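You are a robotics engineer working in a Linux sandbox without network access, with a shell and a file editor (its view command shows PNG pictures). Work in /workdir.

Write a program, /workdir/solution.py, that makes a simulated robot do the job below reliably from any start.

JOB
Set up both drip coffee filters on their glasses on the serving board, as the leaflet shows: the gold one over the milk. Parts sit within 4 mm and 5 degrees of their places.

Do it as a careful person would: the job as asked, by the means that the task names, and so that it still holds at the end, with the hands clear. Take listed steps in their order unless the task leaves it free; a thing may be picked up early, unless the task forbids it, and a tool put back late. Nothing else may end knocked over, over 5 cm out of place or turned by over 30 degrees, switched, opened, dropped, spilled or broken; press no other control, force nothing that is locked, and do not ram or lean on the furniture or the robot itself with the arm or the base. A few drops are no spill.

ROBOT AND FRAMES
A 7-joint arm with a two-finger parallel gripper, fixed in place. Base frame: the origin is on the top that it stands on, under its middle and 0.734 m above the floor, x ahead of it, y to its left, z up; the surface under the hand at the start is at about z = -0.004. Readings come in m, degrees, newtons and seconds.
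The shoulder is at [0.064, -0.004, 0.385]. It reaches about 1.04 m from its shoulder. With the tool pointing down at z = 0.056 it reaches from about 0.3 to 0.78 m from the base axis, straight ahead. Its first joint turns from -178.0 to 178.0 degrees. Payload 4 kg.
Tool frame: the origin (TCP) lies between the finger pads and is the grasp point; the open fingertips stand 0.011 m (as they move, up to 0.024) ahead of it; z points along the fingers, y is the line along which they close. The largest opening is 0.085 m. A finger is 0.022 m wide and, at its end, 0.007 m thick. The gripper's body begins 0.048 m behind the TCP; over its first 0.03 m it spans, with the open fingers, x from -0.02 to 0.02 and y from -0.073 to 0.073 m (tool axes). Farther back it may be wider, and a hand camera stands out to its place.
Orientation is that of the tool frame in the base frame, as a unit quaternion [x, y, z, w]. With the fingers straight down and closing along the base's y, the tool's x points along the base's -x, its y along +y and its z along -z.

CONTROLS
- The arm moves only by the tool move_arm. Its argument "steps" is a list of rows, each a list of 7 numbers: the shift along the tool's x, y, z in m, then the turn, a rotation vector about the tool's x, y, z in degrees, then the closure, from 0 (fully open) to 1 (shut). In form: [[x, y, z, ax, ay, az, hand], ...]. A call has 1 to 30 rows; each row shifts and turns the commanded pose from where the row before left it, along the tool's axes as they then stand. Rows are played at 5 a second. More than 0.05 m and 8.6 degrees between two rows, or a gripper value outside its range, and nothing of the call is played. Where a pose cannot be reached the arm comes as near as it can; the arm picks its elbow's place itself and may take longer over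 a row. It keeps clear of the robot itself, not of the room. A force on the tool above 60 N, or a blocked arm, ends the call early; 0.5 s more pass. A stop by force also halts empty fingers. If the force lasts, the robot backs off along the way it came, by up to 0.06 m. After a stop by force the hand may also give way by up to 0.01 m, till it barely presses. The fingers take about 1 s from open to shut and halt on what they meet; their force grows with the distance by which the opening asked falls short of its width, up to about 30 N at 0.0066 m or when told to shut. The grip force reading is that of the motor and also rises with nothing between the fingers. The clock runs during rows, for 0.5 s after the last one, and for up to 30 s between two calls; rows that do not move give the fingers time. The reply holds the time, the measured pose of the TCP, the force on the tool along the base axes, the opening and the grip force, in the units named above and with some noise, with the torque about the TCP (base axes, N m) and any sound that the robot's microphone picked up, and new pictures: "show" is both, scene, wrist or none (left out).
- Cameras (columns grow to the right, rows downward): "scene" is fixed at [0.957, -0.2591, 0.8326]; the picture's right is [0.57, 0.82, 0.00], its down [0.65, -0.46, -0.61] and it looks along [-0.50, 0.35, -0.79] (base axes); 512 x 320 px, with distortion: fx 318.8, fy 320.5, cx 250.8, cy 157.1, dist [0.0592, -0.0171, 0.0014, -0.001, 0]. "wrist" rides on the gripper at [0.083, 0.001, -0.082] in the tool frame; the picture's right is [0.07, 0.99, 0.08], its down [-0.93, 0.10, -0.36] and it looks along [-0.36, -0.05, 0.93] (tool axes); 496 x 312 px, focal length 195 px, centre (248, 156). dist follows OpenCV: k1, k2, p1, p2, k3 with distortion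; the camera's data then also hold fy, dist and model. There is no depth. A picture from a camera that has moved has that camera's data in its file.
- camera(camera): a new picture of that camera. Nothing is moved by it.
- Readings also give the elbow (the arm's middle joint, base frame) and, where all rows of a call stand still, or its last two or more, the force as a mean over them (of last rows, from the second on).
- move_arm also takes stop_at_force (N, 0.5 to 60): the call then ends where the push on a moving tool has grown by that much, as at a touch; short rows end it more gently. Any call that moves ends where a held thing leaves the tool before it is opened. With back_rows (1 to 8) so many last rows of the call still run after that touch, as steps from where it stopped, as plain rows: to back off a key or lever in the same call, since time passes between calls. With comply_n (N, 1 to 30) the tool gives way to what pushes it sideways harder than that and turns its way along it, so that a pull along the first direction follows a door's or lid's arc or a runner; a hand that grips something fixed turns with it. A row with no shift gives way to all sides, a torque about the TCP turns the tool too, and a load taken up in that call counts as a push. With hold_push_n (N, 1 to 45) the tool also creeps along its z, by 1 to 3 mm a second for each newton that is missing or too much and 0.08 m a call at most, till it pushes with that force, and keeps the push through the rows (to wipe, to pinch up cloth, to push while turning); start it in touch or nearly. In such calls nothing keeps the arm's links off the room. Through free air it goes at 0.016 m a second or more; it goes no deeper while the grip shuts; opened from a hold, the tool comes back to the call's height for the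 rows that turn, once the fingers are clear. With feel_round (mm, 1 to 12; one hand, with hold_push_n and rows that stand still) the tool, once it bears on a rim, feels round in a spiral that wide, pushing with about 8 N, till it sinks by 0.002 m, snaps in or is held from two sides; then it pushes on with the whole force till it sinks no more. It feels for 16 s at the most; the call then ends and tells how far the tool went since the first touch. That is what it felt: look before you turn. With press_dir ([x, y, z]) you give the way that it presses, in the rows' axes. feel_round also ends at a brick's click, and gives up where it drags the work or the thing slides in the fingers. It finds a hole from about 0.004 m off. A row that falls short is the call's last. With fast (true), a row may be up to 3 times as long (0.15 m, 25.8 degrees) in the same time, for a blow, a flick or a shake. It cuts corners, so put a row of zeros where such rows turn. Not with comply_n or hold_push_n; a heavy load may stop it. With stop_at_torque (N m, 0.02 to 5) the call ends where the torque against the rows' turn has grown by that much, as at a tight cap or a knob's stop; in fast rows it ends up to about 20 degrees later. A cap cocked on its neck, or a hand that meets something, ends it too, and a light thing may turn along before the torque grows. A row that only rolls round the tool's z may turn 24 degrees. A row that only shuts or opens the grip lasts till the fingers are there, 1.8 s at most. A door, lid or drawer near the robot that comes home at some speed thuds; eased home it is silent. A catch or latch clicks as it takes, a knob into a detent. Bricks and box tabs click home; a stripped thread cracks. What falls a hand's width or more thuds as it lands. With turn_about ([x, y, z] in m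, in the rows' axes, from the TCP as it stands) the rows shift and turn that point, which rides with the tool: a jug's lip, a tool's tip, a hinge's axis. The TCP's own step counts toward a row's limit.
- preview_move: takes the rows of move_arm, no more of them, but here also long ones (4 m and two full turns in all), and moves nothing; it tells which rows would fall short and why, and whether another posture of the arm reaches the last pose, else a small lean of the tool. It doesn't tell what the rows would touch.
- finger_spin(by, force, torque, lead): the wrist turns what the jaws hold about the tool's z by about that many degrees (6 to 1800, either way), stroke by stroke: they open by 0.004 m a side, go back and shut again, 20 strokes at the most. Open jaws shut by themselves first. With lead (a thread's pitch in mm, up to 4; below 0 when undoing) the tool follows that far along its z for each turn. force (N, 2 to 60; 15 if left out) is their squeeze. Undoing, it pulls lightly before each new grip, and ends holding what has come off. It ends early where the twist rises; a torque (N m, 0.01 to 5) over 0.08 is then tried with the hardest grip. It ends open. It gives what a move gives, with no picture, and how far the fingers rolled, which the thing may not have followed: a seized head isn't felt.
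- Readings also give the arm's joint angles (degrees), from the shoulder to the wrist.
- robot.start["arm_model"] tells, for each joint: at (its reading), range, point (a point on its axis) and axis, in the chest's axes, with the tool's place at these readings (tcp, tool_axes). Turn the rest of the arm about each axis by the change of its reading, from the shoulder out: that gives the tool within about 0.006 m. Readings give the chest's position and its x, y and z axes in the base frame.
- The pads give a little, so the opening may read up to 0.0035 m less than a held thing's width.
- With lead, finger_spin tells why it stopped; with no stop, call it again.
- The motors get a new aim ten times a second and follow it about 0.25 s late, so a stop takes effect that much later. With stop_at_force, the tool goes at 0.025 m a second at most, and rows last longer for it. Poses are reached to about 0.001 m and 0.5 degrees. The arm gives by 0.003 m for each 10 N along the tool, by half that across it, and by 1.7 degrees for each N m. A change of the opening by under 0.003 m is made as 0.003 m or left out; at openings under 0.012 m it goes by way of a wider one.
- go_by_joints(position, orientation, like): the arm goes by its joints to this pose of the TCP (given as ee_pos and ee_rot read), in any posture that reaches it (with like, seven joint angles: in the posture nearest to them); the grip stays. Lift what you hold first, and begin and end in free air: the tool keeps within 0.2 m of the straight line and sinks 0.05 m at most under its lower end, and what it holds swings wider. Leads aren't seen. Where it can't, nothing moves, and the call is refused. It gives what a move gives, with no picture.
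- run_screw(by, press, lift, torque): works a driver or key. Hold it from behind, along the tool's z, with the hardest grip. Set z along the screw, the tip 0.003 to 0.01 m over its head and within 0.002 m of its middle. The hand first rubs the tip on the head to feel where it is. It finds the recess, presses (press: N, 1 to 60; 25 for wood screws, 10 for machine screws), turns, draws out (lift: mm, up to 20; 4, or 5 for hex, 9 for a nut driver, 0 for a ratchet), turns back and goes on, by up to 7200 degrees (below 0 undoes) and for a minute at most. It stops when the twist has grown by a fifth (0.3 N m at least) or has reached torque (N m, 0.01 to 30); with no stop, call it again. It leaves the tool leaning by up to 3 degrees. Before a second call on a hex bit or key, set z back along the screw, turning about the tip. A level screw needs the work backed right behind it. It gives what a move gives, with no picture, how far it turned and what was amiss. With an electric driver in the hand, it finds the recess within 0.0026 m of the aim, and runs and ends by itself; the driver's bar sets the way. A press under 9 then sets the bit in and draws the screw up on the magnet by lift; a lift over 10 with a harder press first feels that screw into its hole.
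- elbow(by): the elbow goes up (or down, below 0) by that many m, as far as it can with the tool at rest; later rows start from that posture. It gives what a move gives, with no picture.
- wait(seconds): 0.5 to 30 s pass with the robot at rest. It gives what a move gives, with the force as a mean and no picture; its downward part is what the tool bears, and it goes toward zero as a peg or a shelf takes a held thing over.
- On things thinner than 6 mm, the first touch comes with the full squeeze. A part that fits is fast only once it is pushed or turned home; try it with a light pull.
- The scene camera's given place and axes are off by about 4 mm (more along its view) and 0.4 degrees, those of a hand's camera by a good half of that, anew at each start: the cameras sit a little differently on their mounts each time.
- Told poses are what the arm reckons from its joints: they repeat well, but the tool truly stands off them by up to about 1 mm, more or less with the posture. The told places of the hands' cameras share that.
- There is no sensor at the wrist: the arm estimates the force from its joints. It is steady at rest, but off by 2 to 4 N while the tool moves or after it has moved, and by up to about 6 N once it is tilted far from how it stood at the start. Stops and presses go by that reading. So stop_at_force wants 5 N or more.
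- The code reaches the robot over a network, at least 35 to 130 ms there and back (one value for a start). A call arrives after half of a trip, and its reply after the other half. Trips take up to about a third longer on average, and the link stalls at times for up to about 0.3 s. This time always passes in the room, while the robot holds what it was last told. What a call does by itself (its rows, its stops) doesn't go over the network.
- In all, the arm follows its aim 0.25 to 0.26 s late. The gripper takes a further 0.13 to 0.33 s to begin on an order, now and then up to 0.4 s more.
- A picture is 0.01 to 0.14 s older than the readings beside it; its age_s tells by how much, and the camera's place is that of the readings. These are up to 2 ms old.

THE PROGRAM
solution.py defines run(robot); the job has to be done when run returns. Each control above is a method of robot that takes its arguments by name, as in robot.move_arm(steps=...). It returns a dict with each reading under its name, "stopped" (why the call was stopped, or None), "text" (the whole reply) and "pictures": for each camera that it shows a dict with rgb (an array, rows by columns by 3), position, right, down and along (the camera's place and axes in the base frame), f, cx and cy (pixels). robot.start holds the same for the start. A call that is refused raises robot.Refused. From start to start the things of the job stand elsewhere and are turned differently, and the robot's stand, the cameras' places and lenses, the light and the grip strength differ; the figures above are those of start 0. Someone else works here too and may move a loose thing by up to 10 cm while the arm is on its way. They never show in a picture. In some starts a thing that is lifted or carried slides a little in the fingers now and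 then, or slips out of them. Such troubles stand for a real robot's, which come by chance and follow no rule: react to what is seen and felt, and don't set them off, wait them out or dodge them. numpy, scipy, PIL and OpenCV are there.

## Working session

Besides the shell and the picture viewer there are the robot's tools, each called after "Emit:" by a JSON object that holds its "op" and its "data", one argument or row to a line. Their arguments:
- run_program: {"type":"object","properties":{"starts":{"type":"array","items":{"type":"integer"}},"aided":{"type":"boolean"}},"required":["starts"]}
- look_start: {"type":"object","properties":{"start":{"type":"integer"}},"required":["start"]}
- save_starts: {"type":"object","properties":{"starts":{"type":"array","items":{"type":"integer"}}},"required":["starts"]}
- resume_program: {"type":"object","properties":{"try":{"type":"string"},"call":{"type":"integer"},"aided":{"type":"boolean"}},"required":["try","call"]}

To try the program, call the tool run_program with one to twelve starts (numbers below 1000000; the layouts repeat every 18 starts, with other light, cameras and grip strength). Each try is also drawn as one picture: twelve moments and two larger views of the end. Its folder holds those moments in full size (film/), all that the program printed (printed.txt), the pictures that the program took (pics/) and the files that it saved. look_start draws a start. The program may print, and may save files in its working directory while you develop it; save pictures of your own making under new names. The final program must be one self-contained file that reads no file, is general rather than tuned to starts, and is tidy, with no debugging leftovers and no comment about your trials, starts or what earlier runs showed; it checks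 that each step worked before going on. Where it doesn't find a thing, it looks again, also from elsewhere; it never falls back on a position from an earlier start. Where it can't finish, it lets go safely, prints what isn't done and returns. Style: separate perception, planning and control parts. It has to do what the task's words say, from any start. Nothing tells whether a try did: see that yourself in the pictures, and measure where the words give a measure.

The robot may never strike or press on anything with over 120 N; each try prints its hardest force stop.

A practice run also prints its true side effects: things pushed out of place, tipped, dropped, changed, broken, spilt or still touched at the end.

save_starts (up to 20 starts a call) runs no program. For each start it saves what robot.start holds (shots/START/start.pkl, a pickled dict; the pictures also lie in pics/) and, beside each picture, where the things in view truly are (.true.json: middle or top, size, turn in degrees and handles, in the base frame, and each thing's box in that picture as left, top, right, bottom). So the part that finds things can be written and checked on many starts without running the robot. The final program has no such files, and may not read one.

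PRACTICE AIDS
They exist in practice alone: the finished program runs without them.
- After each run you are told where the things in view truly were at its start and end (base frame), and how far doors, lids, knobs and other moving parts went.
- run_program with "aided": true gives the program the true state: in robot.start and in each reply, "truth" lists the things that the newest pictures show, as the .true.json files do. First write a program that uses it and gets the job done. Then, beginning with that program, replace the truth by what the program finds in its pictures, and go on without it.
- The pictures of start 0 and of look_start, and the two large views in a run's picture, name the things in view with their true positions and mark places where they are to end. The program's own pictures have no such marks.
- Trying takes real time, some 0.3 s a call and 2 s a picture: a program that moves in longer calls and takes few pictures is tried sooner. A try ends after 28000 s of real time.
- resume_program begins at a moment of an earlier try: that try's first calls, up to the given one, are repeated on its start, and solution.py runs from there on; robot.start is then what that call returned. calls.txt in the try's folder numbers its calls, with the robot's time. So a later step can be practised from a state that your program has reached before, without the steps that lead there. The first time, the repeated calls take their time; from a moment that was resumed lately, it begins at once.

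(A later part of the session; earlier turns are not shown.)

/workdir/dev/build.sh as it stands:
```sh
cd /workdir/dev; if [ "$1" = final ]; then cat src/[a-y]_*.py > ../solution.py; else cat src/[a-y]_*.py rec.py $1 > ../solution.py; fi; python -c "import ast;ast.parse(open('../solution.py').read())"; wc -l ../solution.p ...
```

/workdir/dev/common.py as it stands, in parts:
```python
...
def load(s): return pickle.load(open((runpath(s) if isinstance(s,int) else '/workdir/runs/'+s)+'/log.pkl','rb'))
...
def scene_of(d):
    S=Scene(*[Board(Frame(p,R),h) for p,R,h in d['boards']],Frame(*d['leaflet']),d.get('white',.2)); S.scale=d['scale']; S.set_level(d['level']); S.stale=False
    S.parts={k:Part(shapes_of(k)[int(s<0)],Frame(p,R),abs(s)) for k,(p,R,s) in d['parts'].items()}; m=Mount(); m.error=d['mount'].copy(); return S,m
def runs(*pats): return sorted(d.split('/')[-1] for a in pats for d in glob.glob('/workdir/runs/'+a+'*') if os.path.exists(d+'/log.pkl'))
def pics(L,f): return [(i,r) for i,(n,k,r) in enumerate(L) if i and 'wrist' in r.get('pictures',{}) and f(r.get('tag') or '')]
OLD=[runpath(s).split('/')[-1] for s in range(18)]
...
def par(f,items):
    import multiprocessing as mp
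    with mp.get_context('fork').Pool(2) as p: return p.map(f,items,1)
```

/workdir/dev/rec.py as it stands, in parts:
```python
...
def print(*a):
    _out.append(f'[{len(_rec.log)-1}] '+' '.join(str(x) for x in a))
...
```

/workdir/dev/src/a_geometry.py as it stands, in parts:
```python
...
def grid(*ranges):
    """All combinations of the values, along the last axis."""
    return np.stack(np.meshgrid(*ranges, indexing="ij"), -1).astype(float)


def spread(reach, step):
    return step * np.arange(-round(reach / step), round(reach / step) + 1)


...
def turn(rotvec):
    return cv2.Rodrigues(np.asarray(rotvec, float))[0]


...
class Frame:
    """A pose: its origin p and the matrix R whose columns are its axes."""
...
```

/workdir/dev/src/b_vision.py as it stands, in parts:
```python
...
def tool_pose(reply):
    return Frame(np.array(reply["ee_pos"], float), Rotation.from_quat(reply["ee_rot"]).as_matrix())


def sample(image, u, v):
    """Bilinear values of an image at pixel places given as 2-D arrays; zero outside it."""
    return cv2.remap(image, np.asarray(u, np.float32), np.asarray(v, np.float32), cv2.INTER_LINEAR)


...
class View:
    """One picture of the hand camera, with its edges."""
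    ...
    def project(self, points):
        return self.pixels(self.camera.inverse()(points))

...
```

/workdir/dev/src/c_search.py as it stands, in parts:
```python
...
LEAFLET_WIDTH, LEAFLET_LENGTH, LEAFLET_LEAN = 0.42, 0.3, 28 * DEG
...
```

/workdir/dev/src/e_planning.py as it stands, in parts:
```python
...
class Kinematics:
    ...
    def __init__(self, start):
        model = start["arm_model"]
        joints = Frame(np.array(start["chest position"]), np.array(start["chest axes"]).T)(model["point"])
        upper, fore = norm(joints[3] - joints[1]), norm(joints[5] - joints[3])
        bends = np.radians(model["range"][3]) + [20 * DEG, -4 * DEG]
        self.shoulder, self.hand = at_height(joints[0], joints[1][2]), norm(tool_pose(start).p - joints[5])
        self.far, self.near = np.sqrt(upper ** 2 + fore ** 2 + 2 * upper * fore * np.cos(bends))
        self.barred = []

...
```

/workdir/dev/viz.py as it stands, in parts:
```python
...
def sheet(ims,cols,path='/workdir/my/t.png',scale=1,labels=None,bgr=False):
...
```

Emit:
{"op": "run_program", "data": {
  "starts": [72,73,74,75,76,77,78,79,80,81,82,83],
  "aided": true
}}

```text
start 72: the program ran to its end; ended at 735 s after 372 calls; force stops 0; side effects: none; picture: runs/022_start72/film.png
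truly, at the start (base frame, m): milk glass middle [0.63, 0.193, 0.048], turned -47.0 degrees; gold filter dish middle [0.259, -0.016, 0.007], turned -7.0 degrees; gold filter chamber middle [0.341, 0.217, 0.035], turned 27.0 degrees; gold filter press middle [0.281, 0.125, 0.022], turned 21.0 degrees; gold filter lid middle [0.721, 0.16, 0.022], turned -54.0 degrees; plain glass middle [0.431, 0.221, 0.048], turned 89.0 degrees; silver filter dish middle [0.725, -0.039, 0.007], turned 128.0 degrees; silver filter chamber middle [0.538, 0.194, 0.035], turned -90.0 degrees; silver filter press middle [0.533, -0.028, 0.011], turned -80.0 degrees; silver filter lid middle [0.234, 0.233, 0.022], turned -155.0 degrees; serving board middle [0.477, 0.084, 0.017], turned -3.0 degrees; coffee work board middle [0.479, 0.121, 0.002], turned -3.0 degrees
truly, at the end (base frame, m): milk glass middle [0.422, 0.087, 0.057], turned -45.0 degrees; gold filter dish middle [0.422, 0.087, 0.1], turned -9.0 degrees; gold filter chamber middle [0.422, 0.087, 0.128], turned 27.0 degrees; gold filter lid middle [0.422, 0.087, 0.164], turned -56.0 degrees; plain glass middle [0.533, 0.081, 0.057], turned 89.0 degrees; silver filter dish middle [0.533, 0.081, 0.101], turned 126.0 degrees; silver filter chamber middle [0.533, 0.082, 0.128], turned -90.0 degrees; silver filter lid middle [0.533, 0.081, 0.164], turned -165.0 degrees; serving board middle [0.477, 0.084, 0.017], turned -3.0 degrees; coffee work board middle [0.479, 0.121, 0.002], turned -3.0 degrees; leaflet middle [0.456, 0.382, 0.129], turned -5.0 degrees
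[61]   LOST gold glass close_in 0.28
[61] gold glass: something is not where it should be
[104]   found gold glass  0 0 1.91
[167]   meas gold dish close_in [ 1.  -2.9 -2.7] tilt 6.2 0.0 1.33
[171]   meas gold dish close_in [ 0.5 -0.1 -0. ] tilt 0.0 0.0 1.25
[196]   meas silver dish close_in [ 0.9 -0.1 -0.1] tilt 0.0 0.0 1.19
[372] Both filters are set up on their glasses.
[372] cpu 106

start 73: the program ran to its end; ended at 761 s after 391 calls; force stops 0; side effects: none; picture: runs/022_start73/film.png
truly, at the start (base frame, m): milk glass middle [0.57, 0.198, 0.043], turned -85.0 degrees; gold filter dish middle [0.188, 0.073, 0.013], turned 100.0 degrees; gold filter chamber middle [0.289, 0.189, 0.031], turned -85.0 degrees; gold filter press middle [0.278, 0.085, 0.018], turned 136.0 degrees; gold filter lid middle [0.225, 0.204, 0.018], turned 17.0 degrees; plain glass middle [0.481, 0.225, 0.043], turned -13.0 degrees; silver filter dish middle [0.686, 0.027, 0.013], turned -17.0 degrees; silver filter chamber middle [0.366, 0.217, 0.031], turned -103.0 degrees; silver filter press middle [0.54, -0.038, 0.006], turned 25.0 degrees; silver filter lid middle [0.65, 0.177, 0.018], turned 30.0 degrees; serving board middle [0.423, 0.088, 0.013], turned -6.0 degrees
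truly, at the end (base frame, m): milk glass middle [0.371, 0.093, 0.052], turned -86.0 degrees; gold filter dish middle [0.371, 0.093, 0.093], turned 70.0 degrees; gold filter chamber middle [0.37, 0.093, 0.118], turned -85.0 degrees; gold filter lid middle [0.369, 0.092, 0.152], turned 17.0 degrees; plain glass middle [0.475, 0.084, 0.052], turned -14.0 degrees; silver filter dish middle [0.476, 0.083, 0.093], turned -18.0 degrees; silver filter chamber middle [0.476, 0.084, 0.118], turned -103.0 degrees; silver filter lid middle [0.475, 0.083, 0.152], turned 29.0 degrees; serving board middle [0.423, 0.088, 0.013], turned -6.0 degrees; coffee work board middle [0.426, 0.125, -0.001], turned -6.0 degrees; leaflet middle [0.539, 0.392, 0.125], turned -13.0 degrees
[67]   LOST gold glass close_in 0.27
[67] gold glass: something is not where it should be
[109]   found gold glass  0 0 1.88
[286]   meas gold press inspect [-0.   0.4 -0.5] tilt 0.2 0.0 2.02
[391] Both filters are set up on their glasses.
[391] cpu 105

start 74: the program ran to its end; ended at 726 s after 362 calls; force stops 0; side effects: none; picture: runs/022_start74/film.png
truly, at the start (base frame, m): milk glass middle [0.561, 0.299, 0.048], turned -11.0 degrees; gold filter dish middle [0.195, 0.145, 0.017], turned 167.0 degrees; gold filter chamber middle [0.349, 0.317, 0.036], turned 95.0 degrees; gold filter press middle [0.277, 0.142, 0.023], turned 178.0 degrees; gold filter lid middle [0.659, 0.285, 0.023], turned 144.0 degrees; plain glass middle [0.273, 0.32, 0.048], turned -54.0 degrees; silver filter dish middle [0.725, 0.116, 0.017], turned 115.0 degrees; silver filter chamber middle [0.466, 0.327, 0.036], turned -126.0 degrees; silver filter press middle [0.468, 0.081,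 0.012], turned -77.0 degrees; silver filter lid middle [0.163, 0.309, 0.023], turned 141.0 degrees; leaflet middle [0.413, 0.506, 0.131], turned 7.0 degrees; coffee work board middle [0.43, 0.232, 0.004], turned 2.0 degrees; serving board middle [0.431, 0.192, 0.018], turned 2.0 degrees
truly, at the end (base frame, m): milk glass middle [0.378, 0.191, 0.057], turned -10.0 degrees; gold filter dish middle [0.378, 0.191, 0.099], turned 167.0 degrees; gold filter chamber middle [0.378, 0.191, 0.125], turned 95.0 degrees; gold filter lid middle [0.378, 0.189, 0.159], turned 141.0 degrees; silver filter dish middle [0.485, 0.195, 0.099], turned 116.0 degrees; silver filter chamber middle [0.484, 0.195, 0.125], turned -126.0 degrees; silver filter lid middle [0.485, 0.195, 0.159], turned 122.0 degrees; serving board middle [0.431, 0.192, 0.018], turned 2.0 degrees; coffee work board middle [0.43, 0.232, 0.004], turned 2.0 degrees; leaflet middle [0.413, 0.506, 0.131], turned 7.0 degrees
[63]   LOST gold glass close_in 0.54
[63] gold glass: something is not where it should be
[106]   found gold glass  0 0 1.85
[362] Both filters are set up on their glasses.
[362] cpu 97

start 75: the program ran to its end; ended at 628 s after 323 calls; force stops 0; side effects: none; picture: runs/022_start75/film.png
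truly, at the start (base frame, m): milk glass middle [0.272, 0.362, 0.053], turned 136.0 degrees; gold filter dish middle [0.18, 0.167, 0.018], turned 61.0 degrees; gold filter chamber middle [0.371, 0.309, 0.039], turned -31.0 degrees; gold filter press middle [0.261, 0.178, 0.025], turned -39.0 degrees; gold filter lid middle [0.172, 0.339, 0.024], turned -132.0 degrees; plain glass middle [0.524, 0.363, 0.053], turned -28.0 degrees; silver filter dish middle [0.681, 0.14, 0.016], turned -174.0 degrees; silver filter chamber middle [0.442, 0.374, 0.039], turned 27.0 degrees; silver filter press middle [0.563, 0.228, 0.025], turned -56.0 degrees; silver filter lid middle [0.626, 0.34, 0.024], turned -9.0 degrees; leaflet middle [0.425, 0.525, 0.13], turned 2.0 degrees; coffee work board middle [0.406, 0.249, 0.003], turned 5.0 degrees; serving board middle [0.41, 0.211, 0.019], turned 5.0 degrees
truly, at the end (base frame, m): milk glass middle [0.35, 0.204, 0.063], turned 137.0 degrees; gold filter dish middle [0.35, 0.204, 0.11], turned 82.0 degrees; gold filter chamber middle [0.351, 0.205, 0.14], turned -31.0 degrees; gold filter lid middle [0.351, 0.206, 0.178], turned -142.0 degrees; plain glass middle [0.47, 0.216, 0.063], turned -28.0 degrees; silver filter dish middle [0.47, 0.216, 0.11], turned -173.0 degrees; silver filter chamber middle [0.47, 0.216, 0.14], turned 26.0 degrees; silver filter lid middle [0.47, 0.216, 0.178], turned -9.0 degrees; serving board middle [0.41, 0.211, 0.019], turned 5.0 degrees; coffee work board middle [0.406, 0.249, 0.003], turned 5.0 degrees; leaflet middle [0.425, 0.525, 0.13], turned 2.0 degrees
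[45]   update missing/weak/moved [] [('gold glass', 1.38)] []
[58]   update missing/weak/moved [] [('gold glass', 1.39)] []
[323] Both filters are set up on their glasses.
[323] cpu 71

start 76: the program ran to its end; ended at 647 s after 324 calls; force stops 0; side effects: none; picture: runs/022_start76/film.png
truly, at the start (base frame, m): milk glass middle [0.509, 0.188, 0.044], turned -26.0 degrees; gold filter dish middle [0.219, 0.07, 0.014], turned -63.0 degrees; gold filter chamber middle [0.419, 0.216, 0.032], turned 32.0 degrees; gold filter press middle [0.607, 0.089, 0.019], turned 24.0 degrees; gold filter lid middle [0.172, 0.283, 0.013], turned 136.0 degrees; plain glass middle [0.574, 0.224, 0.044], turned -92.0 degrees; silver filter dish middle [0.712, 0.047, 0.014], turned -66.0 degrees; silver filter chamber middle [0.338, 0.241, 0.032], turned 5.0 degrees; silver filter press middle [0.308, 0.059, 0.019], turned 100.0 degrees; silver filter lid middle [0.701, 0.165, 0.019], turned 19.0 degrees; serving board middle [0.451, 0.094, 0.014], turned -2.0 degrees; coffee work board middle [0.452, 0.132, 0.0], turned -2.0 degrees; leaflet middle [0.491, 0.406, 0.127], turned -3.0 degrees
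truly, at the end (base frame, m): milk glass middle [0.398, 0.096, 0.053], turned -26.0 degrees; gold filter dish middle [0.397, 0.097, 0.094], turned -73.0 degrees; gold filter chamber middle [0.398, 0.097, 0.12], turned 32.0 degrees; gold filter lid middle [0.397, 0.096, 0.154], turned 105.0 degrees; plain glass middle [0.503, 0.094, 0.053], turned -91.0 degrees; silver filter dish middle [0.503, 0.094, 0.094], turned -64.0 degrees; silver filter chamber middle [0.503, 0.093, 0.12], turned 5.0 degrees; silver filter lid middle [0.503, 0.093, 0.154], turned 16.0 degrees; serving board middle [0.451, 0.094, 0.014], turned -2.0 degrees; coffee work board middle [0.452, 0.132, 0.0], turned -2.0 degrees; leaflet middle [0.491, 0.406, 0.127], turned -3.0 degrees
[324] Both filters are set up on their glasses.
[324] cpu 73

start 77: the program ran to its end; ended at 694 s after 357 calls; force stops 0; side effects: none; picture: runs/022_start77/film.png
truly, at the start (base frame, m): milk glass middle [0.505, 0.145, 0.046], turned 38.0 degrees; gold filter dish middle [0.758, 0.176, 0.013], turned -67.0 degrees; gold filter chamber middle [0.426, 0.12, 0.032], turned -162.0 degrees; gold filter press middle [0.473, -0.1, 0.019], turned 126.0 degrees; gold filter lid middle [0.301, -0.003, 0.018], turned -174.0 degrees; plain glass middle [0.588, 0.206, 0.046], turned -17.0 degrees; silver filter dish middle [0.401, -0.134, 0.013], turned 132.0 degrees; silver filter chamber middle [0.366, 0.034, 0.032], turned -98.0 degrees; silver filter press middle [0.741, 0.045, 0.007], turned -138.0 degrees; silver filter lid middle [0.663, 0.291, 0.018], turned -106.0 degrees; leaflet middle [0.345, 0.262, 0.125], turned 46.0 degrees; coffee work board middle [0.536, 0.066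, -0.002], turned 43.0 degrees; serving board middle [0.563, 0.038, 0.013], turned 43.0 degrees
truly, at the end (base frame, m): milk glass middle [0.523, -0.001, 0.055], turned 38.0 degrees; gold filter dish middle [0.523, 0.0, 0.099], turned -68.0 degrees; gold filter chamber middle [0.522, 0.0, 0.127], turned -162.0 degrees; gold filter lid middle [0.523, -0.001, 0.163], turned -176.0 degrees; plain glass middle [0.604, 0.075, 0.055], turned -17.0 degrees; silver filter dish middle [0.605, 0.075, 0.099], turned -179.0 degrees; silver filter chamber middle [0.605, 0.076, 0.127], turned -99.0 degrees; silver filter lid middle [0.605, 0.076, 0.163], turned -111.0 degrees; serving board middle [0.563, 0.038, 0.013], turned 43.0 degrees; coffee work board middle [0.536, 0.066, -0.002], turned 43.0 degrees; leaflet middle [0.345, 0.262, 0.125], turned 46.0 degrees
[187]   LOST silver chamber close_in 0.34
[187] silver chamber: something is not where it should be
[226]   found silver chamber  0 0 2.08
[357] Both filters are set up on their glasses.
[357] cpu 87

start 78: the program ran to its end; ended at 769 s after 388 calls; force stops 0; side effects: none; picture: runs/022_start78/film.png
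truly, at the start (base frame, m): milk glass middle [0.371, -0.33, 0.053], turned 104.0 degrees; gold filter dish middle [0.173, -0.17, 0.019], turned 67.0 degrees; gold filter chamber middle [0.559, -0.297, 0.04], turned 38.0 degrees; gold filter press middle [0.253, -0.206, 0.026], turned 156.0 degrees; gold filter lid middle [0.712, -0.313, 0.021], turned -96.0 degrees; plain glass middle [0.288, -0.355, 0.053], turned -112.0 degrees; silver filter dish middle [0.644, -0.148, 0.019], turned 132.0 degrees; silver filter chamber middle [0.463, -0.31, 0.04], turned -2.0 degrees; silver filter press middle [0.562, -0.156, 0.026], turned -153.0 degrees; silver filter lid middle [0.178, -0.283, 0.025], turned 160.0 degrees; serving board middle [0.411, -0.19, 0.02], turned -174.0 degrees; coffee work board middle [0.415, -0.228, 0.005], turned -174.0 degrees
truly, at the end (base frame, m): milk glass middle [0.469, -0.185, 0.063], turned 104.0 degrees; gold filter dish middle [0.469, -0.185, 0.108], turned 88.0 degrees; gold filter chamber middle [0.469, -0.185, 0.137], turned 47.0 degrees; gold filter lid middle [0.469, -0.185, 0.175], turned -100.0 degrees; plain glass middle [0.353, -0.195, 0.063], turned -112.0 degrees; silver filter dish middle [0.353, -0.196, 0.108], turned 131.0 degrees; silver filter chamber middle [0.353, -0.197, 0.137], turned -5.0 degrees; silver filter lid middle [0.354, -0.197, 0.175], turned 158.0 degrees; serving board middle [0.411, -0.19, 0.02], turned -174.0 degrees; coffee work board middle [0.415, -0.228, 0.005], turned -174.0 degrees; leaflet middle [0.388, -0.511, 0.132], turned -174.0 degrees
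[143]   meas gold dish inspect [-0.9 -0.3 -3. ] tilt 0.1 0.0 2.17
[176] gold chamber: it slipped out of the fingers
[218]   found gold chamber  0 0 2.17
[300]   meas gold press inspect [-1.7  0.2 -3.3] tilt 0.2 0.0 1.59
[388] Both filters are set up on their glasses.
[388] cpu 90

start 79: the program ran to its end; ended at 620 s after 312 calls; force stops 0; side effects: none; picture: runs/022_start79/film.png
truly, at the start (base frame, m): milk glass middle [0.25, -0.293, 0.046], turned 125.0 degrees; gold filter dish middle [0.145, -0.667, 0.016], turned -170.0 degrees; gold filter chamber middle [0.252, -0.565, 0.034], turned 73.0 degrees; gold filter press middle [0.108, -0.278, 0.022], turned -147.0 degrees; gold filter lid middle [0.315, -0.178, 0.021], turned -90.0 degrees; plain glass middle [0.254, -0.366, 0.046], turned 47.0 degrees; silver filter dish middle [0.146, -0.215, 0.016], turned 70.0 degrees; silver filter chamber middle [0.25, -0.498, 0.034], turned 125.0 degrees; silver filter press middle [0.112, -0.575, 0.022], turned 174.0 degrees; silver filter lid middle [0.235, -0.662, 0.021], turned -93.0 degrees; leaflet middle [0.437, -0.464, 0.129], turned -91.0 degrees; coffee work board middle [0.186, -0.433, 0.002], turned -93.0 degrees; serving board middle [0.146, -0.431, 0.017], turned -93.0 degrees
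truly, at the end (base frame, m): milk glass middle [0.147, -0.378, 0.055], turned 124.0 degrees; gold filter dish middle [0.147, -0.378, 0.095], turned -171.0 degrees; gold filter chamber middle [0.148, -0.378, 0.121], turned 80.0 degrees; gold filter lid middle [0.148, -0.378, 0.155], turned -130.0 degrees; plain glass middle [0.144, -0.483, 0.055], turned 48.0 degrees; silver filter dish middle [0.143, -0.483, 0.095], turned 70.0 degrees; silver filter chamber middle [0.144, -0.482, 0.121], turned 125.0 degrees; silver filter lid middle [0.144, -0.483, 0.154], turned -91.0 degrees; serving board middle [0.146, -0.431, 0.017], turned -93.0 degrees; coffee work board middle [0.186, -0.433, 0.002], turned -93.0 degrees; leaflet middle [0.437, -0.464, 0.129], turned -91.0 degrees
[312] Both filters are set up on their glasses.
[312] cpu 69

start 80: the program ran to its end; ended at 729 s after 359 calls; force stops 0; side effects: none; picture: runs/022_start80/film.png
truly, at the start (base frame, m): milk glass middle [0.205, 0.386, 0.051], turned 177.0 degrees; gold filter dish middle [0.359, 0.687, 0.017], turned -40.0 degrees; gold filter chamber middle [0.187, 0.559, 0.037], turned 81.0 degrees; gold filter press middle [0.14, 0.164, 0.019], turned -28.0 degrees; gold filter lid middle [0.227, 0.683, 0.023], turned -98.0 degrees; plain glass middle [0.214, 0.305, 0.051], turned 143.0 degrees; silver filter dish middle [0.346, 0.232, 0.017], turned -141.0 degrees; silver filter chamber middle [0.216, 0.489, 0.037], turned 144.0 degrees; silver filter press middle [0.425, 0.605, 0.018], turned -144.0 degrees; silver filter lid middle [0.235, 0.231, 0.023], turned 99.0 degrees
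truly, at the end (base frame, m): milk glass middle [0.317, 0.387, 0.06], turned 177.0 degrees; gold filter dish middle [0.317, 0.386, 0.104], turned -40.0 degrees; gold filter chamber middle [0.318, 0.386, 0.132], turned 81.0 degrees; gold filter lid middle [0.318, 0.386, 0.169], turned -98.0 degrees; plain glass middle [0.316, 0.501, 0.06], turned 143.0 degrees; silver filter dish middle [0.316, 0.501, 0.104], turned -100.0 degrees; silver filter chamber middle [0.317, 0.501, 0.132], turned 144.0 degrees; silver filter lid middle [0.317, 0.5, 0.169], turned 98.0 degrees; serving board middle [0.317, 0.443, 0.018], turned 91.0 degrees; coffee work board middle [0.278, 0.443, 0.003], turned 91.0 degrees; leaflet middle [0.004, 0.454, 0.13], turned 87.0 degrees
[220]   meas gold press close_in [-4.4  1.3  0. ] tilt 25.6 22.8 1.54
[246]   meas gold press inspect [ 4.5  1.9 -4.8] tilt 12.1 0.0 2.0
[359] Both filters are set up on their glasses.
[359] cpu 71

start 81: the program ran to its end; ended at 707 s after 364 calls; force stops 0; side effects: none; picture: runs/022_start81/film.png
truly, at the start (base frame, m): milk glass middle [0.587, 0.375, 0.05], turned -106.0 degrees; gold filter dish middle [0.714, 0.2, 0.018], turned -83.0 degrees; gold filter chamber middle [0.506, 0.345, 0.037], turned 80.0 degrees; gold filter press middle [0.318, 0.219, 0.024], turned -111.0 degrees; gold filter lid middle [0.187, 0.344, 0.023], turned 76.0 degrees; plain glass middle [0.398, 0.375, 0.05], turned -175.0 degrees; silver filter dish middle [0.251, 0.18, 0.018], turned 168.0 degrees; silver filter chamber middle [0.298, 0.33, 0.037], turned -166.0 degrees; silver filter press middle [0.569, 0.138, 0.019], turned -174.0 degrees; silver filter lid middle [0.687,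 0.326, 0.023], turned 163.0 degrees; serving board middle [0.469, 0.232, 0.018], turned 5.0 degrees; coffee work board middle [0.466, 0.27, 0.004], turned 5.0 degrees
truly, at the end (base frame, m): milk glass middle [0.415, 0.228, 0.058], turned -105.0 degrees; gold filter dish middle [0.415, 0.228, 0.101], turned -83.0 degrees; gold filter chamber middle [0.415, 0.228, 0.128], turned 80.0 degrees; gold filter lid middle [0.415, 0.228, 0.163], turned 65.0 degrees; plain glass middle [0.522, 0.238, 0.058], turned -175.0 degrees; silver filter dish middle [0.522, 0.238, 0.101], turned 168.0 degrees; silver filter chamber middle [0.523, 0.237, 0.128], turned -166.0 degrees; silver filter lid middle [0.524, 0.236, 0.163], turned 163.0 degrees; serving board middle [0.469, 0.233, 0.018], turned 5.0 degrees; coffee work board middle [0.466, 0.27, 0.004], turned 5.0 degrees; leaflet middle [0.454, 0.538, 0.131], turned 4.0 degrees
[187]   LOST silver chamber close_in 0.47
[187] silver chamber: something is not where it should be
[226]   found silver chamber  0 0 2.08
[364] Both filters are set up on their glasses.
[364] cpu 92

start 82: the program ran to its end; ended at 855 s after 431 calls; force stops 0; side effects: none; picture: runs/022_start82/film.png
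truly, at the start (base frame, m): milk glass middle [0.515, 0.188, 0.047], turned -3.0 degrees; gold filter dish middle [0.251, 0.067, 0.014], turned 98.0 degrees; gold filter chamber middle [0.642, 0.178, 0.034], turned -96.0 degrees; gold filter press middle [0.325, 0.026, 0.02], turned 30.0 degrees; gold filter lid middle [0.712, 0.129, 0.019], turned 32.0 degrees; plain glass middle [0.428, 0.165, 0.047], turned -83.0 degrees; silver filter dish middle [0.729, -0.079, 0.01], turned -120.0 degrees; silver filter chamber middle [0.349, 0.165, 0.034], turned -85.0 degrees; silver filter press middle [0.585, -0.079, 0.014], turned 179.0 degrees; silver filter lid middle [0.279, 0.215, 0.019], turned -135.0 degrees; serving board middle [0.485, 0.043, 0.014], turned -5.0 degrees; coffee work board middle [0.488, 0.082, 0.0], turned -5.0 degrees
truly, at the end (base frame, m): milk glass middle [0.429, 0.047, 0.056], turned 5.0 degrees; gold filter dish middle [0.429, 0.046, 0.1], turned 97.0 degrees; gold filter chamber middle [0.43, 0.047, 0.128], turned -95.0 degrees; gold filter lid middle [0.429, 0.047, 0.165], turned 33.0 degrees; plain glass middle [0.541, 0.036, 0.056], turned -83.0 degrees; silver filter dish middle [0.541, 0.035, 0.1], turned -115.0 degrees; silver filter chamber middle [0.542, 0.036, 0.128], turned -85.0 degrees; silver filter lid middle [0.542, 0.036, 0.165], turned -145.0 degrees; serving board middle [0.485, 0.043, 0.014], turned -5.0 degrees; coffee work board middle [0.488, 0.082, 0.0], turned -5.0 degrees; leaflet middle [0.569, 0.353, 0.127], turned -6.0 degrees
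[62]   doubt silver glass -0.08
[62] gold glass: something is not where it should be
[104]   update missing/weak/moved [] [] [('silver glass', 31)]
[195] silver dish: it slipped out of the fingers
[235]   found silver dish  17 -4 1.61
[431] Both filters are set up on their glasses.
[431] cpu 131

start 83: the program ran to its end; ended at 659 s after 327 calls; force stops 0; side effects: none; picture: runs/022_start83/film.png
truly, at the start (base frame, m): milk glass middle [0.493, 0.286, 0.051], turned -12.0 degrees; gold filter dish middle [0.238, 0.051, 0.01], turned 154.0 degrees; gold filter chamber middle [0.371, 0.308, 0.038], turned -38.0 degrees; gold filter press middle [0.274, 0.168, 0.024], turned -121.0 degrees; gold filter lid middle [0.656, 0.274, 0.024], turned -15.0 degrees; plain glass middle [0.276, 0.27, 0.051], turned -156.0 degrees; silver filter dish middle [0.689, 0.096, 0.015], turned -63.0 degrees; silver filter chamber middle [0.564, 0.303, 0.038], turned 106.0 degrees; silver filter press middle [0.697, 0.181, 0.024], turned -160.0 degrees; silver filter lid middle [0.212, 0.323, 0.024], turned 111.0 degrees; leaflet middle [0.41, 0.487, 0.132], turned 4.0 degrees
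truly, at the end (base frame, m): milk glass middle [0.386, 0.173, 0.059], turned -12.0 degrees; gold filter dish middle [0.385, 0.173, 0.102], turned 115.0 degrees; gold filter chamber middle [0.386, 0.173, 0.129], turned -38.0 degrees; gold filter lid middle [0.385, 0.173, 0.165], turned -15.0 degrees; plain glass middle [0.495, 0.18, 0.059], turned -156.0 degrees; silver filter dish middle [0.494, 0.18, 0.102], turned -67.0 degrees; silver filter chamber middle [0.495, 0.179, 0.129], turned 106.0 degrees; silver filter lid middle [0.495, 0.179, 0.165], turned 101.0 degrees; serving board middle [0.44, 0.177, 0.019], turned 4.0 degrees; coffee work board middle [0.437, 0.215, 0.005], turned 4.0 degrees; leaflet middle [0.41, 0.487, 0.132], turned 4.0 degrees
[327] Both filters are set up on their glasses.
[327] cpu 68
```

```bash
cd /workdir/dev && timeout 400 python ev.py 022 | cut -c1-220; ls ../runs/022_start78 ../runs/022_start78/film | head -40; df -h /workdir | tail -1
```

```text
022_start72 0.5 0.5 0.5 0.5 0.5 dz10 | 0.5 0.5 1.0 1.0 0.5 dz10 sc-0.2 F5@207 elb2 nopre0
022_start73 0.6 0.6 0.8 1.6 2.2 dz11 | 1.5 0.8 1.6 0.6 0.6 dz11 sc-0.3 F4@55 elb2 nopre0
022_start74 0.9 0.9 0.9 0.2 1.1 dz10 | 1.5 1.5 1.1 0.9 1.5 dz10 sc0.1 F4@198 elb5 nopre0
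022_start75 1.8 1.8 1.2 0.8 1.0 dz10 | 0.3 0.3 0.3 0.3 0.3 dz10 sc-0.1 F5@52 elb2 nopre0
022_start76 0.4 1.8 1.2 1.4 1.4 dz11 | 1.9 1.9 1.0 1.0 1.0 dz11 sc-0.0 F5@99 elb1 nopre0
022_start77 1.4 1.4 0.6 0.6 1.4 dz10 | 1.6 1.7 0.9 0.6 0.9 dz10 sc-0.1 F5@293 elb2 nopre0
022_start78 1.1 1.1 1.1 2.4 1.1 dz10 | 1.1 0.2 0.9 0.9 1.4 dz10 sc-0.2 F6@291 elb3 nopre0 102:put silver glass 127:put gold dish 134:put gold dish 176:take gold chamber 284:put gold press
022_start79 2.0 2.0 1.2 2.0 1.2 dz11 | 0.7 0.3 1.3 0.7 0.7 dz11 sc-0.1 F4@93 elb1 nopre0
022_start80 1.4 1.0 0.0 1.0 0.0 dz11 | 1.0 1.0 1.4 1.0 1.0 dz11 sc-0.1 F7@295 elb1 nopre0
022_start81 0.3 0.3 0.3 0.3 0.3 dz10 | 1.2 1.2 0.7 1.7 1.9 dz10 sc0.1 F5@164 elb2 nopre0
022_start82 1.1 2.0 1.8 0.5 1.1 dz11 | 2.1 3.1 2.1 1.2 2.1 dz11 sc-0.8 F5@142 elb4 nopre0 195:take silver dish
022_start83 0.9 0.2 0.9 1.2 0.2 dz11 | 0.8 1.3 1.8 1.8 1.8 dz11 sc-0.4 F8@131 elb0 nopre0
../runs/022_start78:
calls.txt
film
film.png
log.pkl
out.txt
pics
printed.txt
solution.py

../runs/022_start78/film:
00_0s.png
01_28s.png
02_55s.png
03_109s.png
04_166s.png
05_207s.png
06_259s.png
07_322s.png
08_406s.png
09_508s.png
10_628s.png
11_769s.png
/dev/vda        252G  9.2G   72G  12% /
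```

View /workdir/runs/022_start78/film.png

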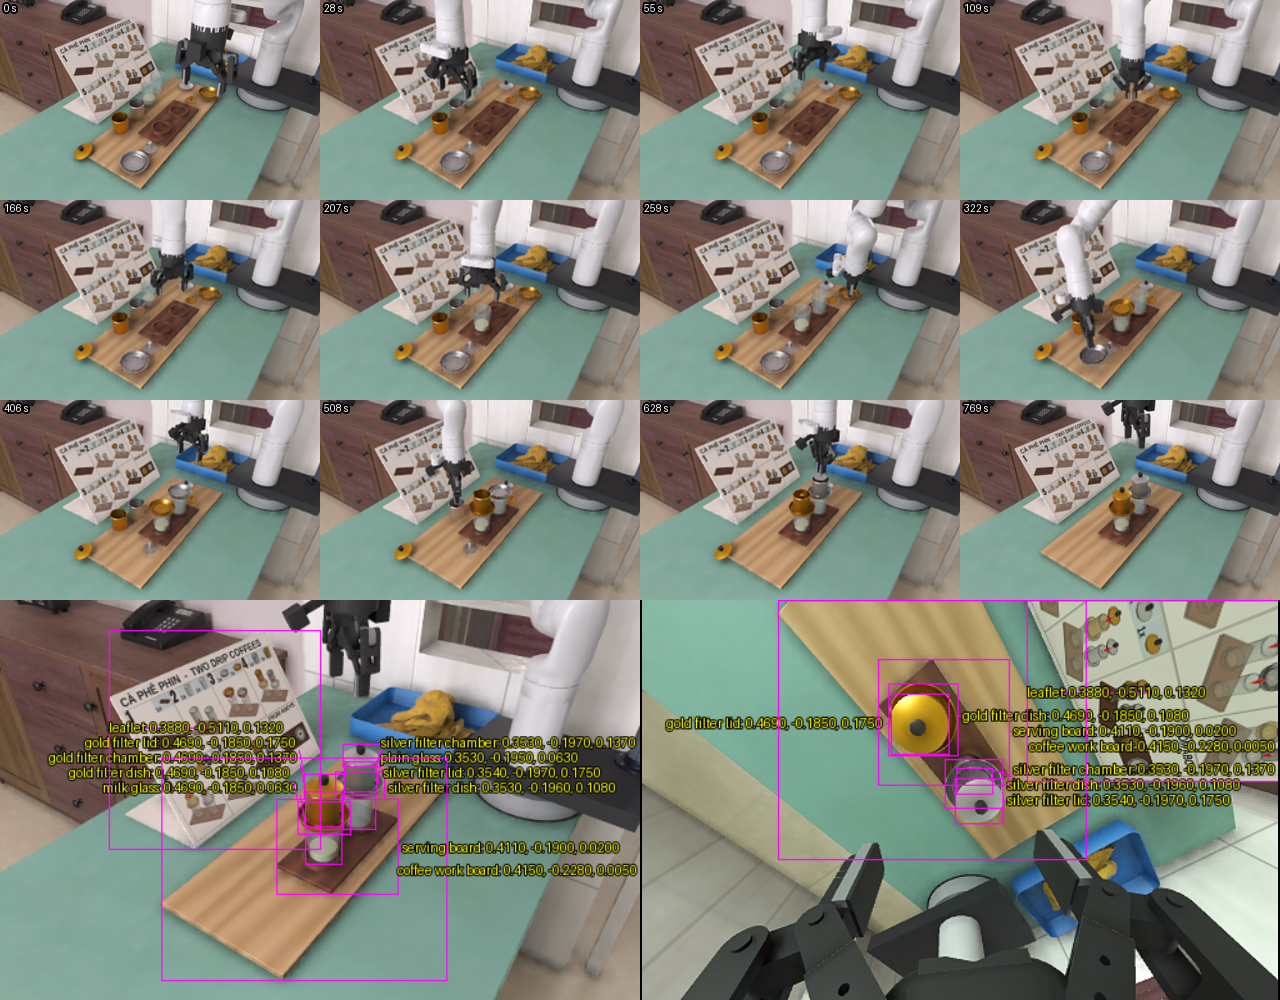

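```bash
cd /workdir/dev && timeout 100 python - <<'E'
from common import *
np.set_printoptions(precision=1)
L=load('022_start78')
for i in [*range(97,106),*range(122,143),*range(279,296)]:
    n,k,r=L[i]
    if 'ee_pos' in r and 'check_hold' not in r['tag']:
        h=r['snap']['held']; z=(tool_pose(r)(h[1][0])*1000) if h else ''
        print(i,r['tag'][-24:],len(k.get('steps',[])),k.get('stop_at_force'),round(r['ee_pos'][2]*1000,1),z,np.array(r['ft_force']),(r['stopped'] or '')[:90])
E
```

```text
97 /put/travel silver glass 15 None 132.1 [ 352.7 -196.2   54.5] [-0.3 -2.3 -1.5] 
99 n_place/put silver glass 7 8 113.1 [ 352.8 -195.4   35.6] [-1.4 -0.3 -1.1] 
101 n_place/put silver glass 4 None 110.7 [ 353.2 -196.1   33.2] [ 1.9 -0.5 -2.5] 
102 n_place/put silver glass 9 6 97.0 [ 352.6 -194.7   19.5] [ 0.5 -0.3  1.3] stopped in row 9: the force on the tool changed by as much as was asked; the commanded pos
103 /put/let_go silver glass 2 None 97.0  [ 0.7 -0.5  1. ] 
104 /put/let_go silver glass 8 None 144.9  [ 1.1 -0.1 -2.5] 
122 ace/put/travel gold dish 24 None 163.4 [ 468.7 -184.4  129.2] [ 0.3  0.8 -1.5] 
124 t_in_place/put gold dish 7 8 145.2 [ 468.6 -184.6  111.8] [ 1.2 -0.7 -0.9] 
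126 t_in_place/put gold dish 4 None 142.5 [ 469.  -183.6  108.9] [ 0.7 -1.5 -1.4] 
127 t_in_place/put gold dish 8 6 135.7 [ 469.1 -183.9  102. ] [ 2.4 -0.8 -1.4] stopped in row 7: the force on the tool changed by as much as was asked; the commanded pos
129 ace/put/travel gold dish 7 None 163.9 [ 468.1 -184.   130.3] [ 1.2 -0.8 -4.7] 
131 t_in_place/put gold dish 7 8 145.2 [ 468.9 -184.1  111.4] [-0.7 -0.5 -1.2] 
133 t_in_place/put gold dish 4 None 143.8 [ 469.  -183.7  109.6] [ 1.4 -0.8 -2.5] 
134 t_in_place/put gold dish 8 6 136.3 [ 469.5 -183.9  102.1] [ 0.1 -0.1 -1.1] stopped in row 6: the force on the tool changed by as much as was asked; the commanded pos
135 ace/put/let_go gold dish 2 None 136.2  [ 0.4  1.2 -1.4] 
136 ace/put/let_go gold dish 7 None 167.0  [-0.2 -1.7 -2.5] 
138 inspect/travel gold dish 11 None 175.6  [ 0.6 -1.6 -1.8] 
139 inspect/travel gold dish 2 None 175.2  [ 0.3  1.1 -0.6] 
140 let_go/inspect gold dish 1 None 175.2  [ 0.2  1.2 -0.6] 
142 inspect/travel gold dish 19 None 175.3  [ 1.3 -0.2 -0.3] 
279 ce/put/travel gold press 21 None 232.9 [ 469.2 -184.2  191.3] [ 0.7 -0.8 -1.9] 
281 _in_place/put gold press 7 8 213.4 [ 468.8 -183.9  171.7] [-0.3 -0.4 -1.6] 
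283 _in_place/put gold press 4 None 212.2 [ 469.2 -185.1  170.5] [ 0.7 -1.3 -1.3] 
284 _in_place/put gold press 19 6 177.9 [ 469.6 -183.9  136.2] [ 1.  -0.2  0.2] stopped in row 18: the force on the tool changed by as much as was asked; the commanded po
286 ce/put/travel gold press 8 None 232.8 [ 468.2 -183.8  191. ] [ 1.9 -1.9 -1.2] 
288 _in_place/put gold press 7 8 214.3 [ 468.8 -184.3  172.5] [ 0.5 -0.6 -1.8] 
290 _in_place/put gold press 4 None 211.2 [ 469.3 -184.5  169.4] [0.5 1.  1. ] 
291 _in_place/put gold press 19 6 177.8 [ 469.9 -185.1  136. ] [-0.1 -1.   5.9] 
292 ce/put/let_go gold press 2 None 177.9  [ 0.9  0.4 -2.7] 
293 ce/put/let_go gold press 7 None 209.4  [ 0.9 -1.1  0.3] 
295 nspect/travel gold press 9 None 221.1  [ 1.8 -1.6 -2.6] 
```

```bash
cd /workdir/dev && ls ../my | head -80 | tr '\n' ' '; cat > leaf.py <<'E'
from common import *
def one(d):
    L=load(d); S,m=scene_of(L[-1][2]['snap']); sheet=S.leaflet@Frame(np.zeros(3),turn([-LEAFLET_LEAN,0,0]))
    P=sheet(grid(spread(.22,.0008),0,.15-spread(.16,.0008))[:,0]).transpose(1,0,2); best=(0,None)
    for i,r in pics(L,lambda t:True):
        pc=r['pictures']['wrist']; v=View.__new__(View); v.mount=m; v.told=Frame(np.array(pc['position']),Rotation.from_matrix(np.column_stack([pc[k] for k in("right","down","along")])).as_matrix()); v.f,v.cx,v.cy=pc['f'],pc['cx']-.5,pc['cy']-.5
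        u,w=v.project(P[::20,::20]); ok=(u>0)&(u<495)&(w>0)&(w<230)
        a=np.minimum(np.hypot(np.gradient(u,axis=0),np.gradient(w,axis=0)),np.hypot(np.gradient(u,axis=1),np.gradient(w,axis=1))); s=ok.mean()**3*np.median(a)
        if s>best[0]: best=(s,sample(np.asarray(pc['rgb']),*v.project(P)))
    im=cv2.resize(best[1],(440,320),interpolation=cv2.INTER_AREA); cv2.putText(im,d[-2:],(2,16),0,.6,(255,0,0),2); return im
I=par(one,runs(*sys.argv[1:])[:12]); I+=[0*I[0]]*(-len(I)%4)
cv2.imwrite('/workdir/my/leaf_all.png',np.vstack([np.hstack(I[i:i+4]) for i in range(0,len(I),4)])[...,::-1])
E
ulimit -v 3500000; timeout 400 python leaf.py 022
```

```text
all_scene0.png all_scene1.png all_wrist0.png all_wrist1.png maps.png s0_scene.png s0_wrist.png t.png t2.png 
```

View /workdir/my/leaf_all.png

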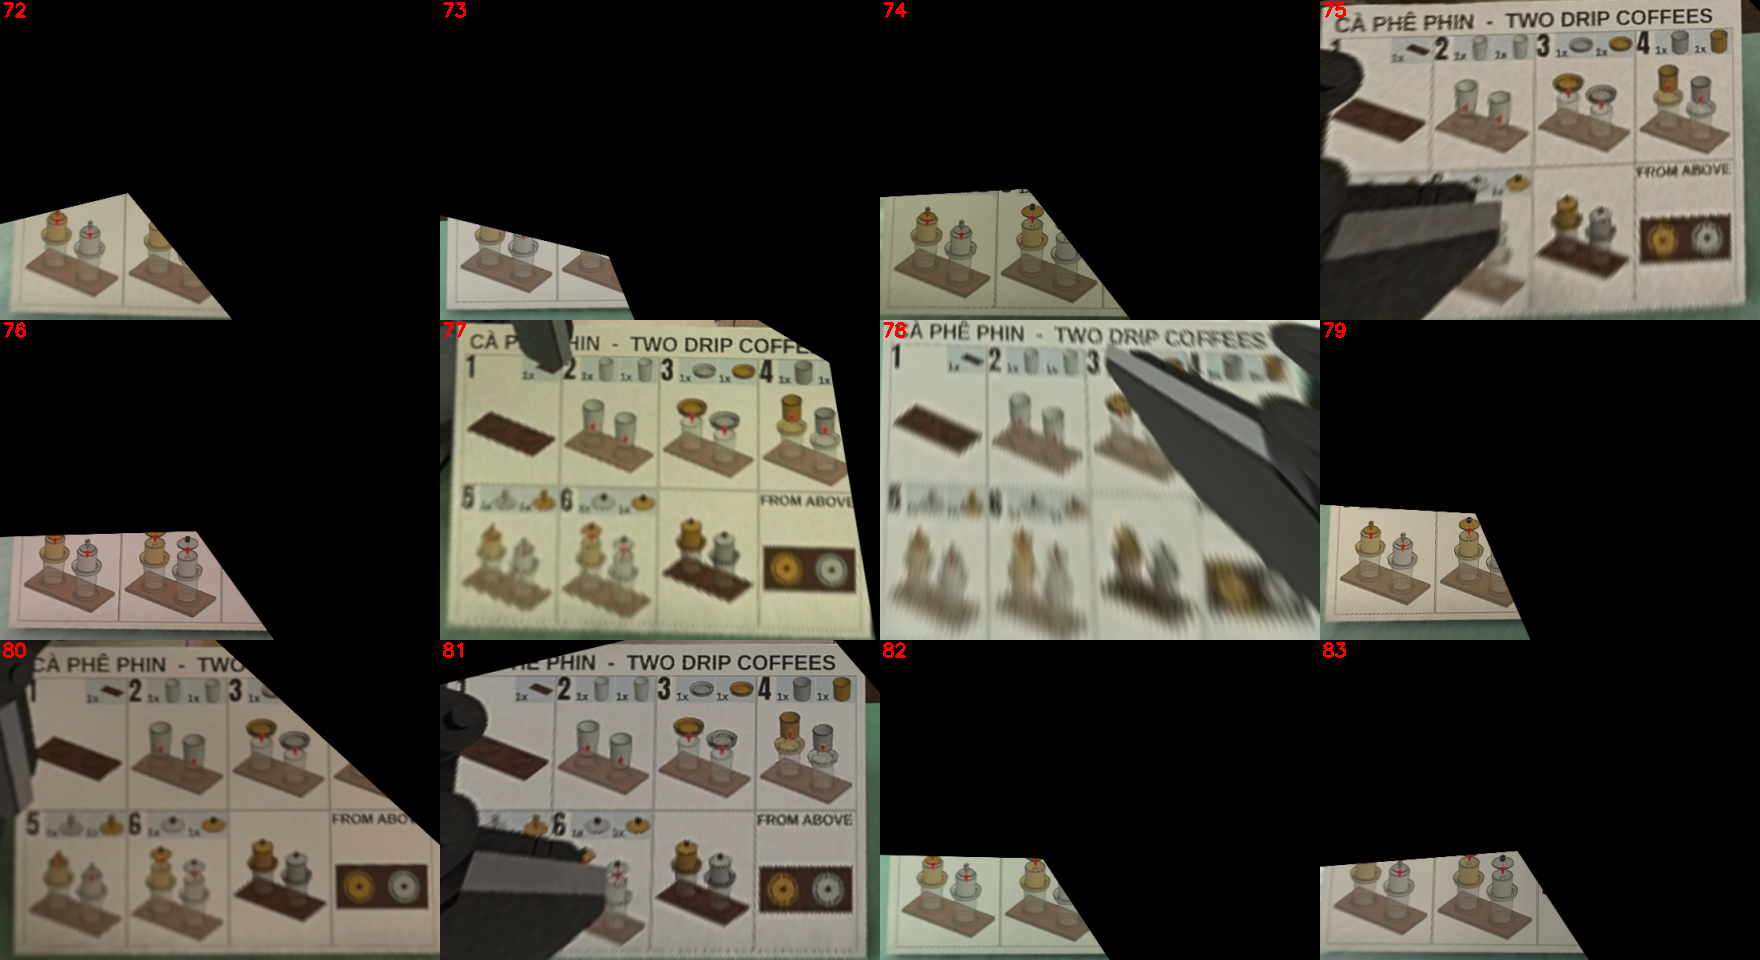

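```bash
cd /workdir/dev && cp -r src old/src_022 && sh build.sh final && python - <<'E'
import ast,re,collections
s=open('/workdir/solution.py').read(); t=ast.parse(s)
words=collections.Counter(re.findall(r'[A-Za-z_][A-Za-z_0-9]*',s))
names={n.name for n in ast.walk(t) if isinstance(n,(ast.FunctionDef,ast.ClassDef))}|{n.id for n in ast.walk(t) if isinstance(n,ast.Name) and isinstance(n.ctx,ast.Store)}|{n.attr for n in ast.walk(t) if isinstance(n,ast.Attribute) and isinstance(n.ctx,ast.Store)}
print('once:',[n for n in names if words[n]<2])
for f in ast.walk(t):
    if isinstance(f,ast.FunctionDef):
        st={n.id for n in ast.walk(f) if isinstance(n,ast.Name) and isinstance(n.ctx,ast.Store)}|{a.arg for a in f.args.args}; ld={n.id for n in ast.walk(f) if isinstance(n,ast.Name) and isinstance(n.ctx,ast.Load)}
        u=st-ld-{'_','self'}
        if u: print(f.name,u)
print(max(map(len,s.splitlines())))
E
grep -n -i "truth\|open(\|pickle\|print(\|trial\|earlier\|debug\|start [0-9]\|#" ../solution.py | grep -v "=====\|-----" | cut -c1-150
```

```text
1673 ../solution.py
once: ['__call__', '__matmul__']
120
17:# Geometry and shapes
205:# Perception
896:                   and all(norm(part.middle - earlier.middle) > 3 * MM for earlier in self.doubted)]
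903:# Planning
1256:# Control
1381:# The job
1641:            print(f"{self.subject}: {trouble}")
1671:        print("Not done. Not in place:", ", ".join(" ".join(key) for key in undone))
1673:        print("Both filters are set up on their glasses.")
```

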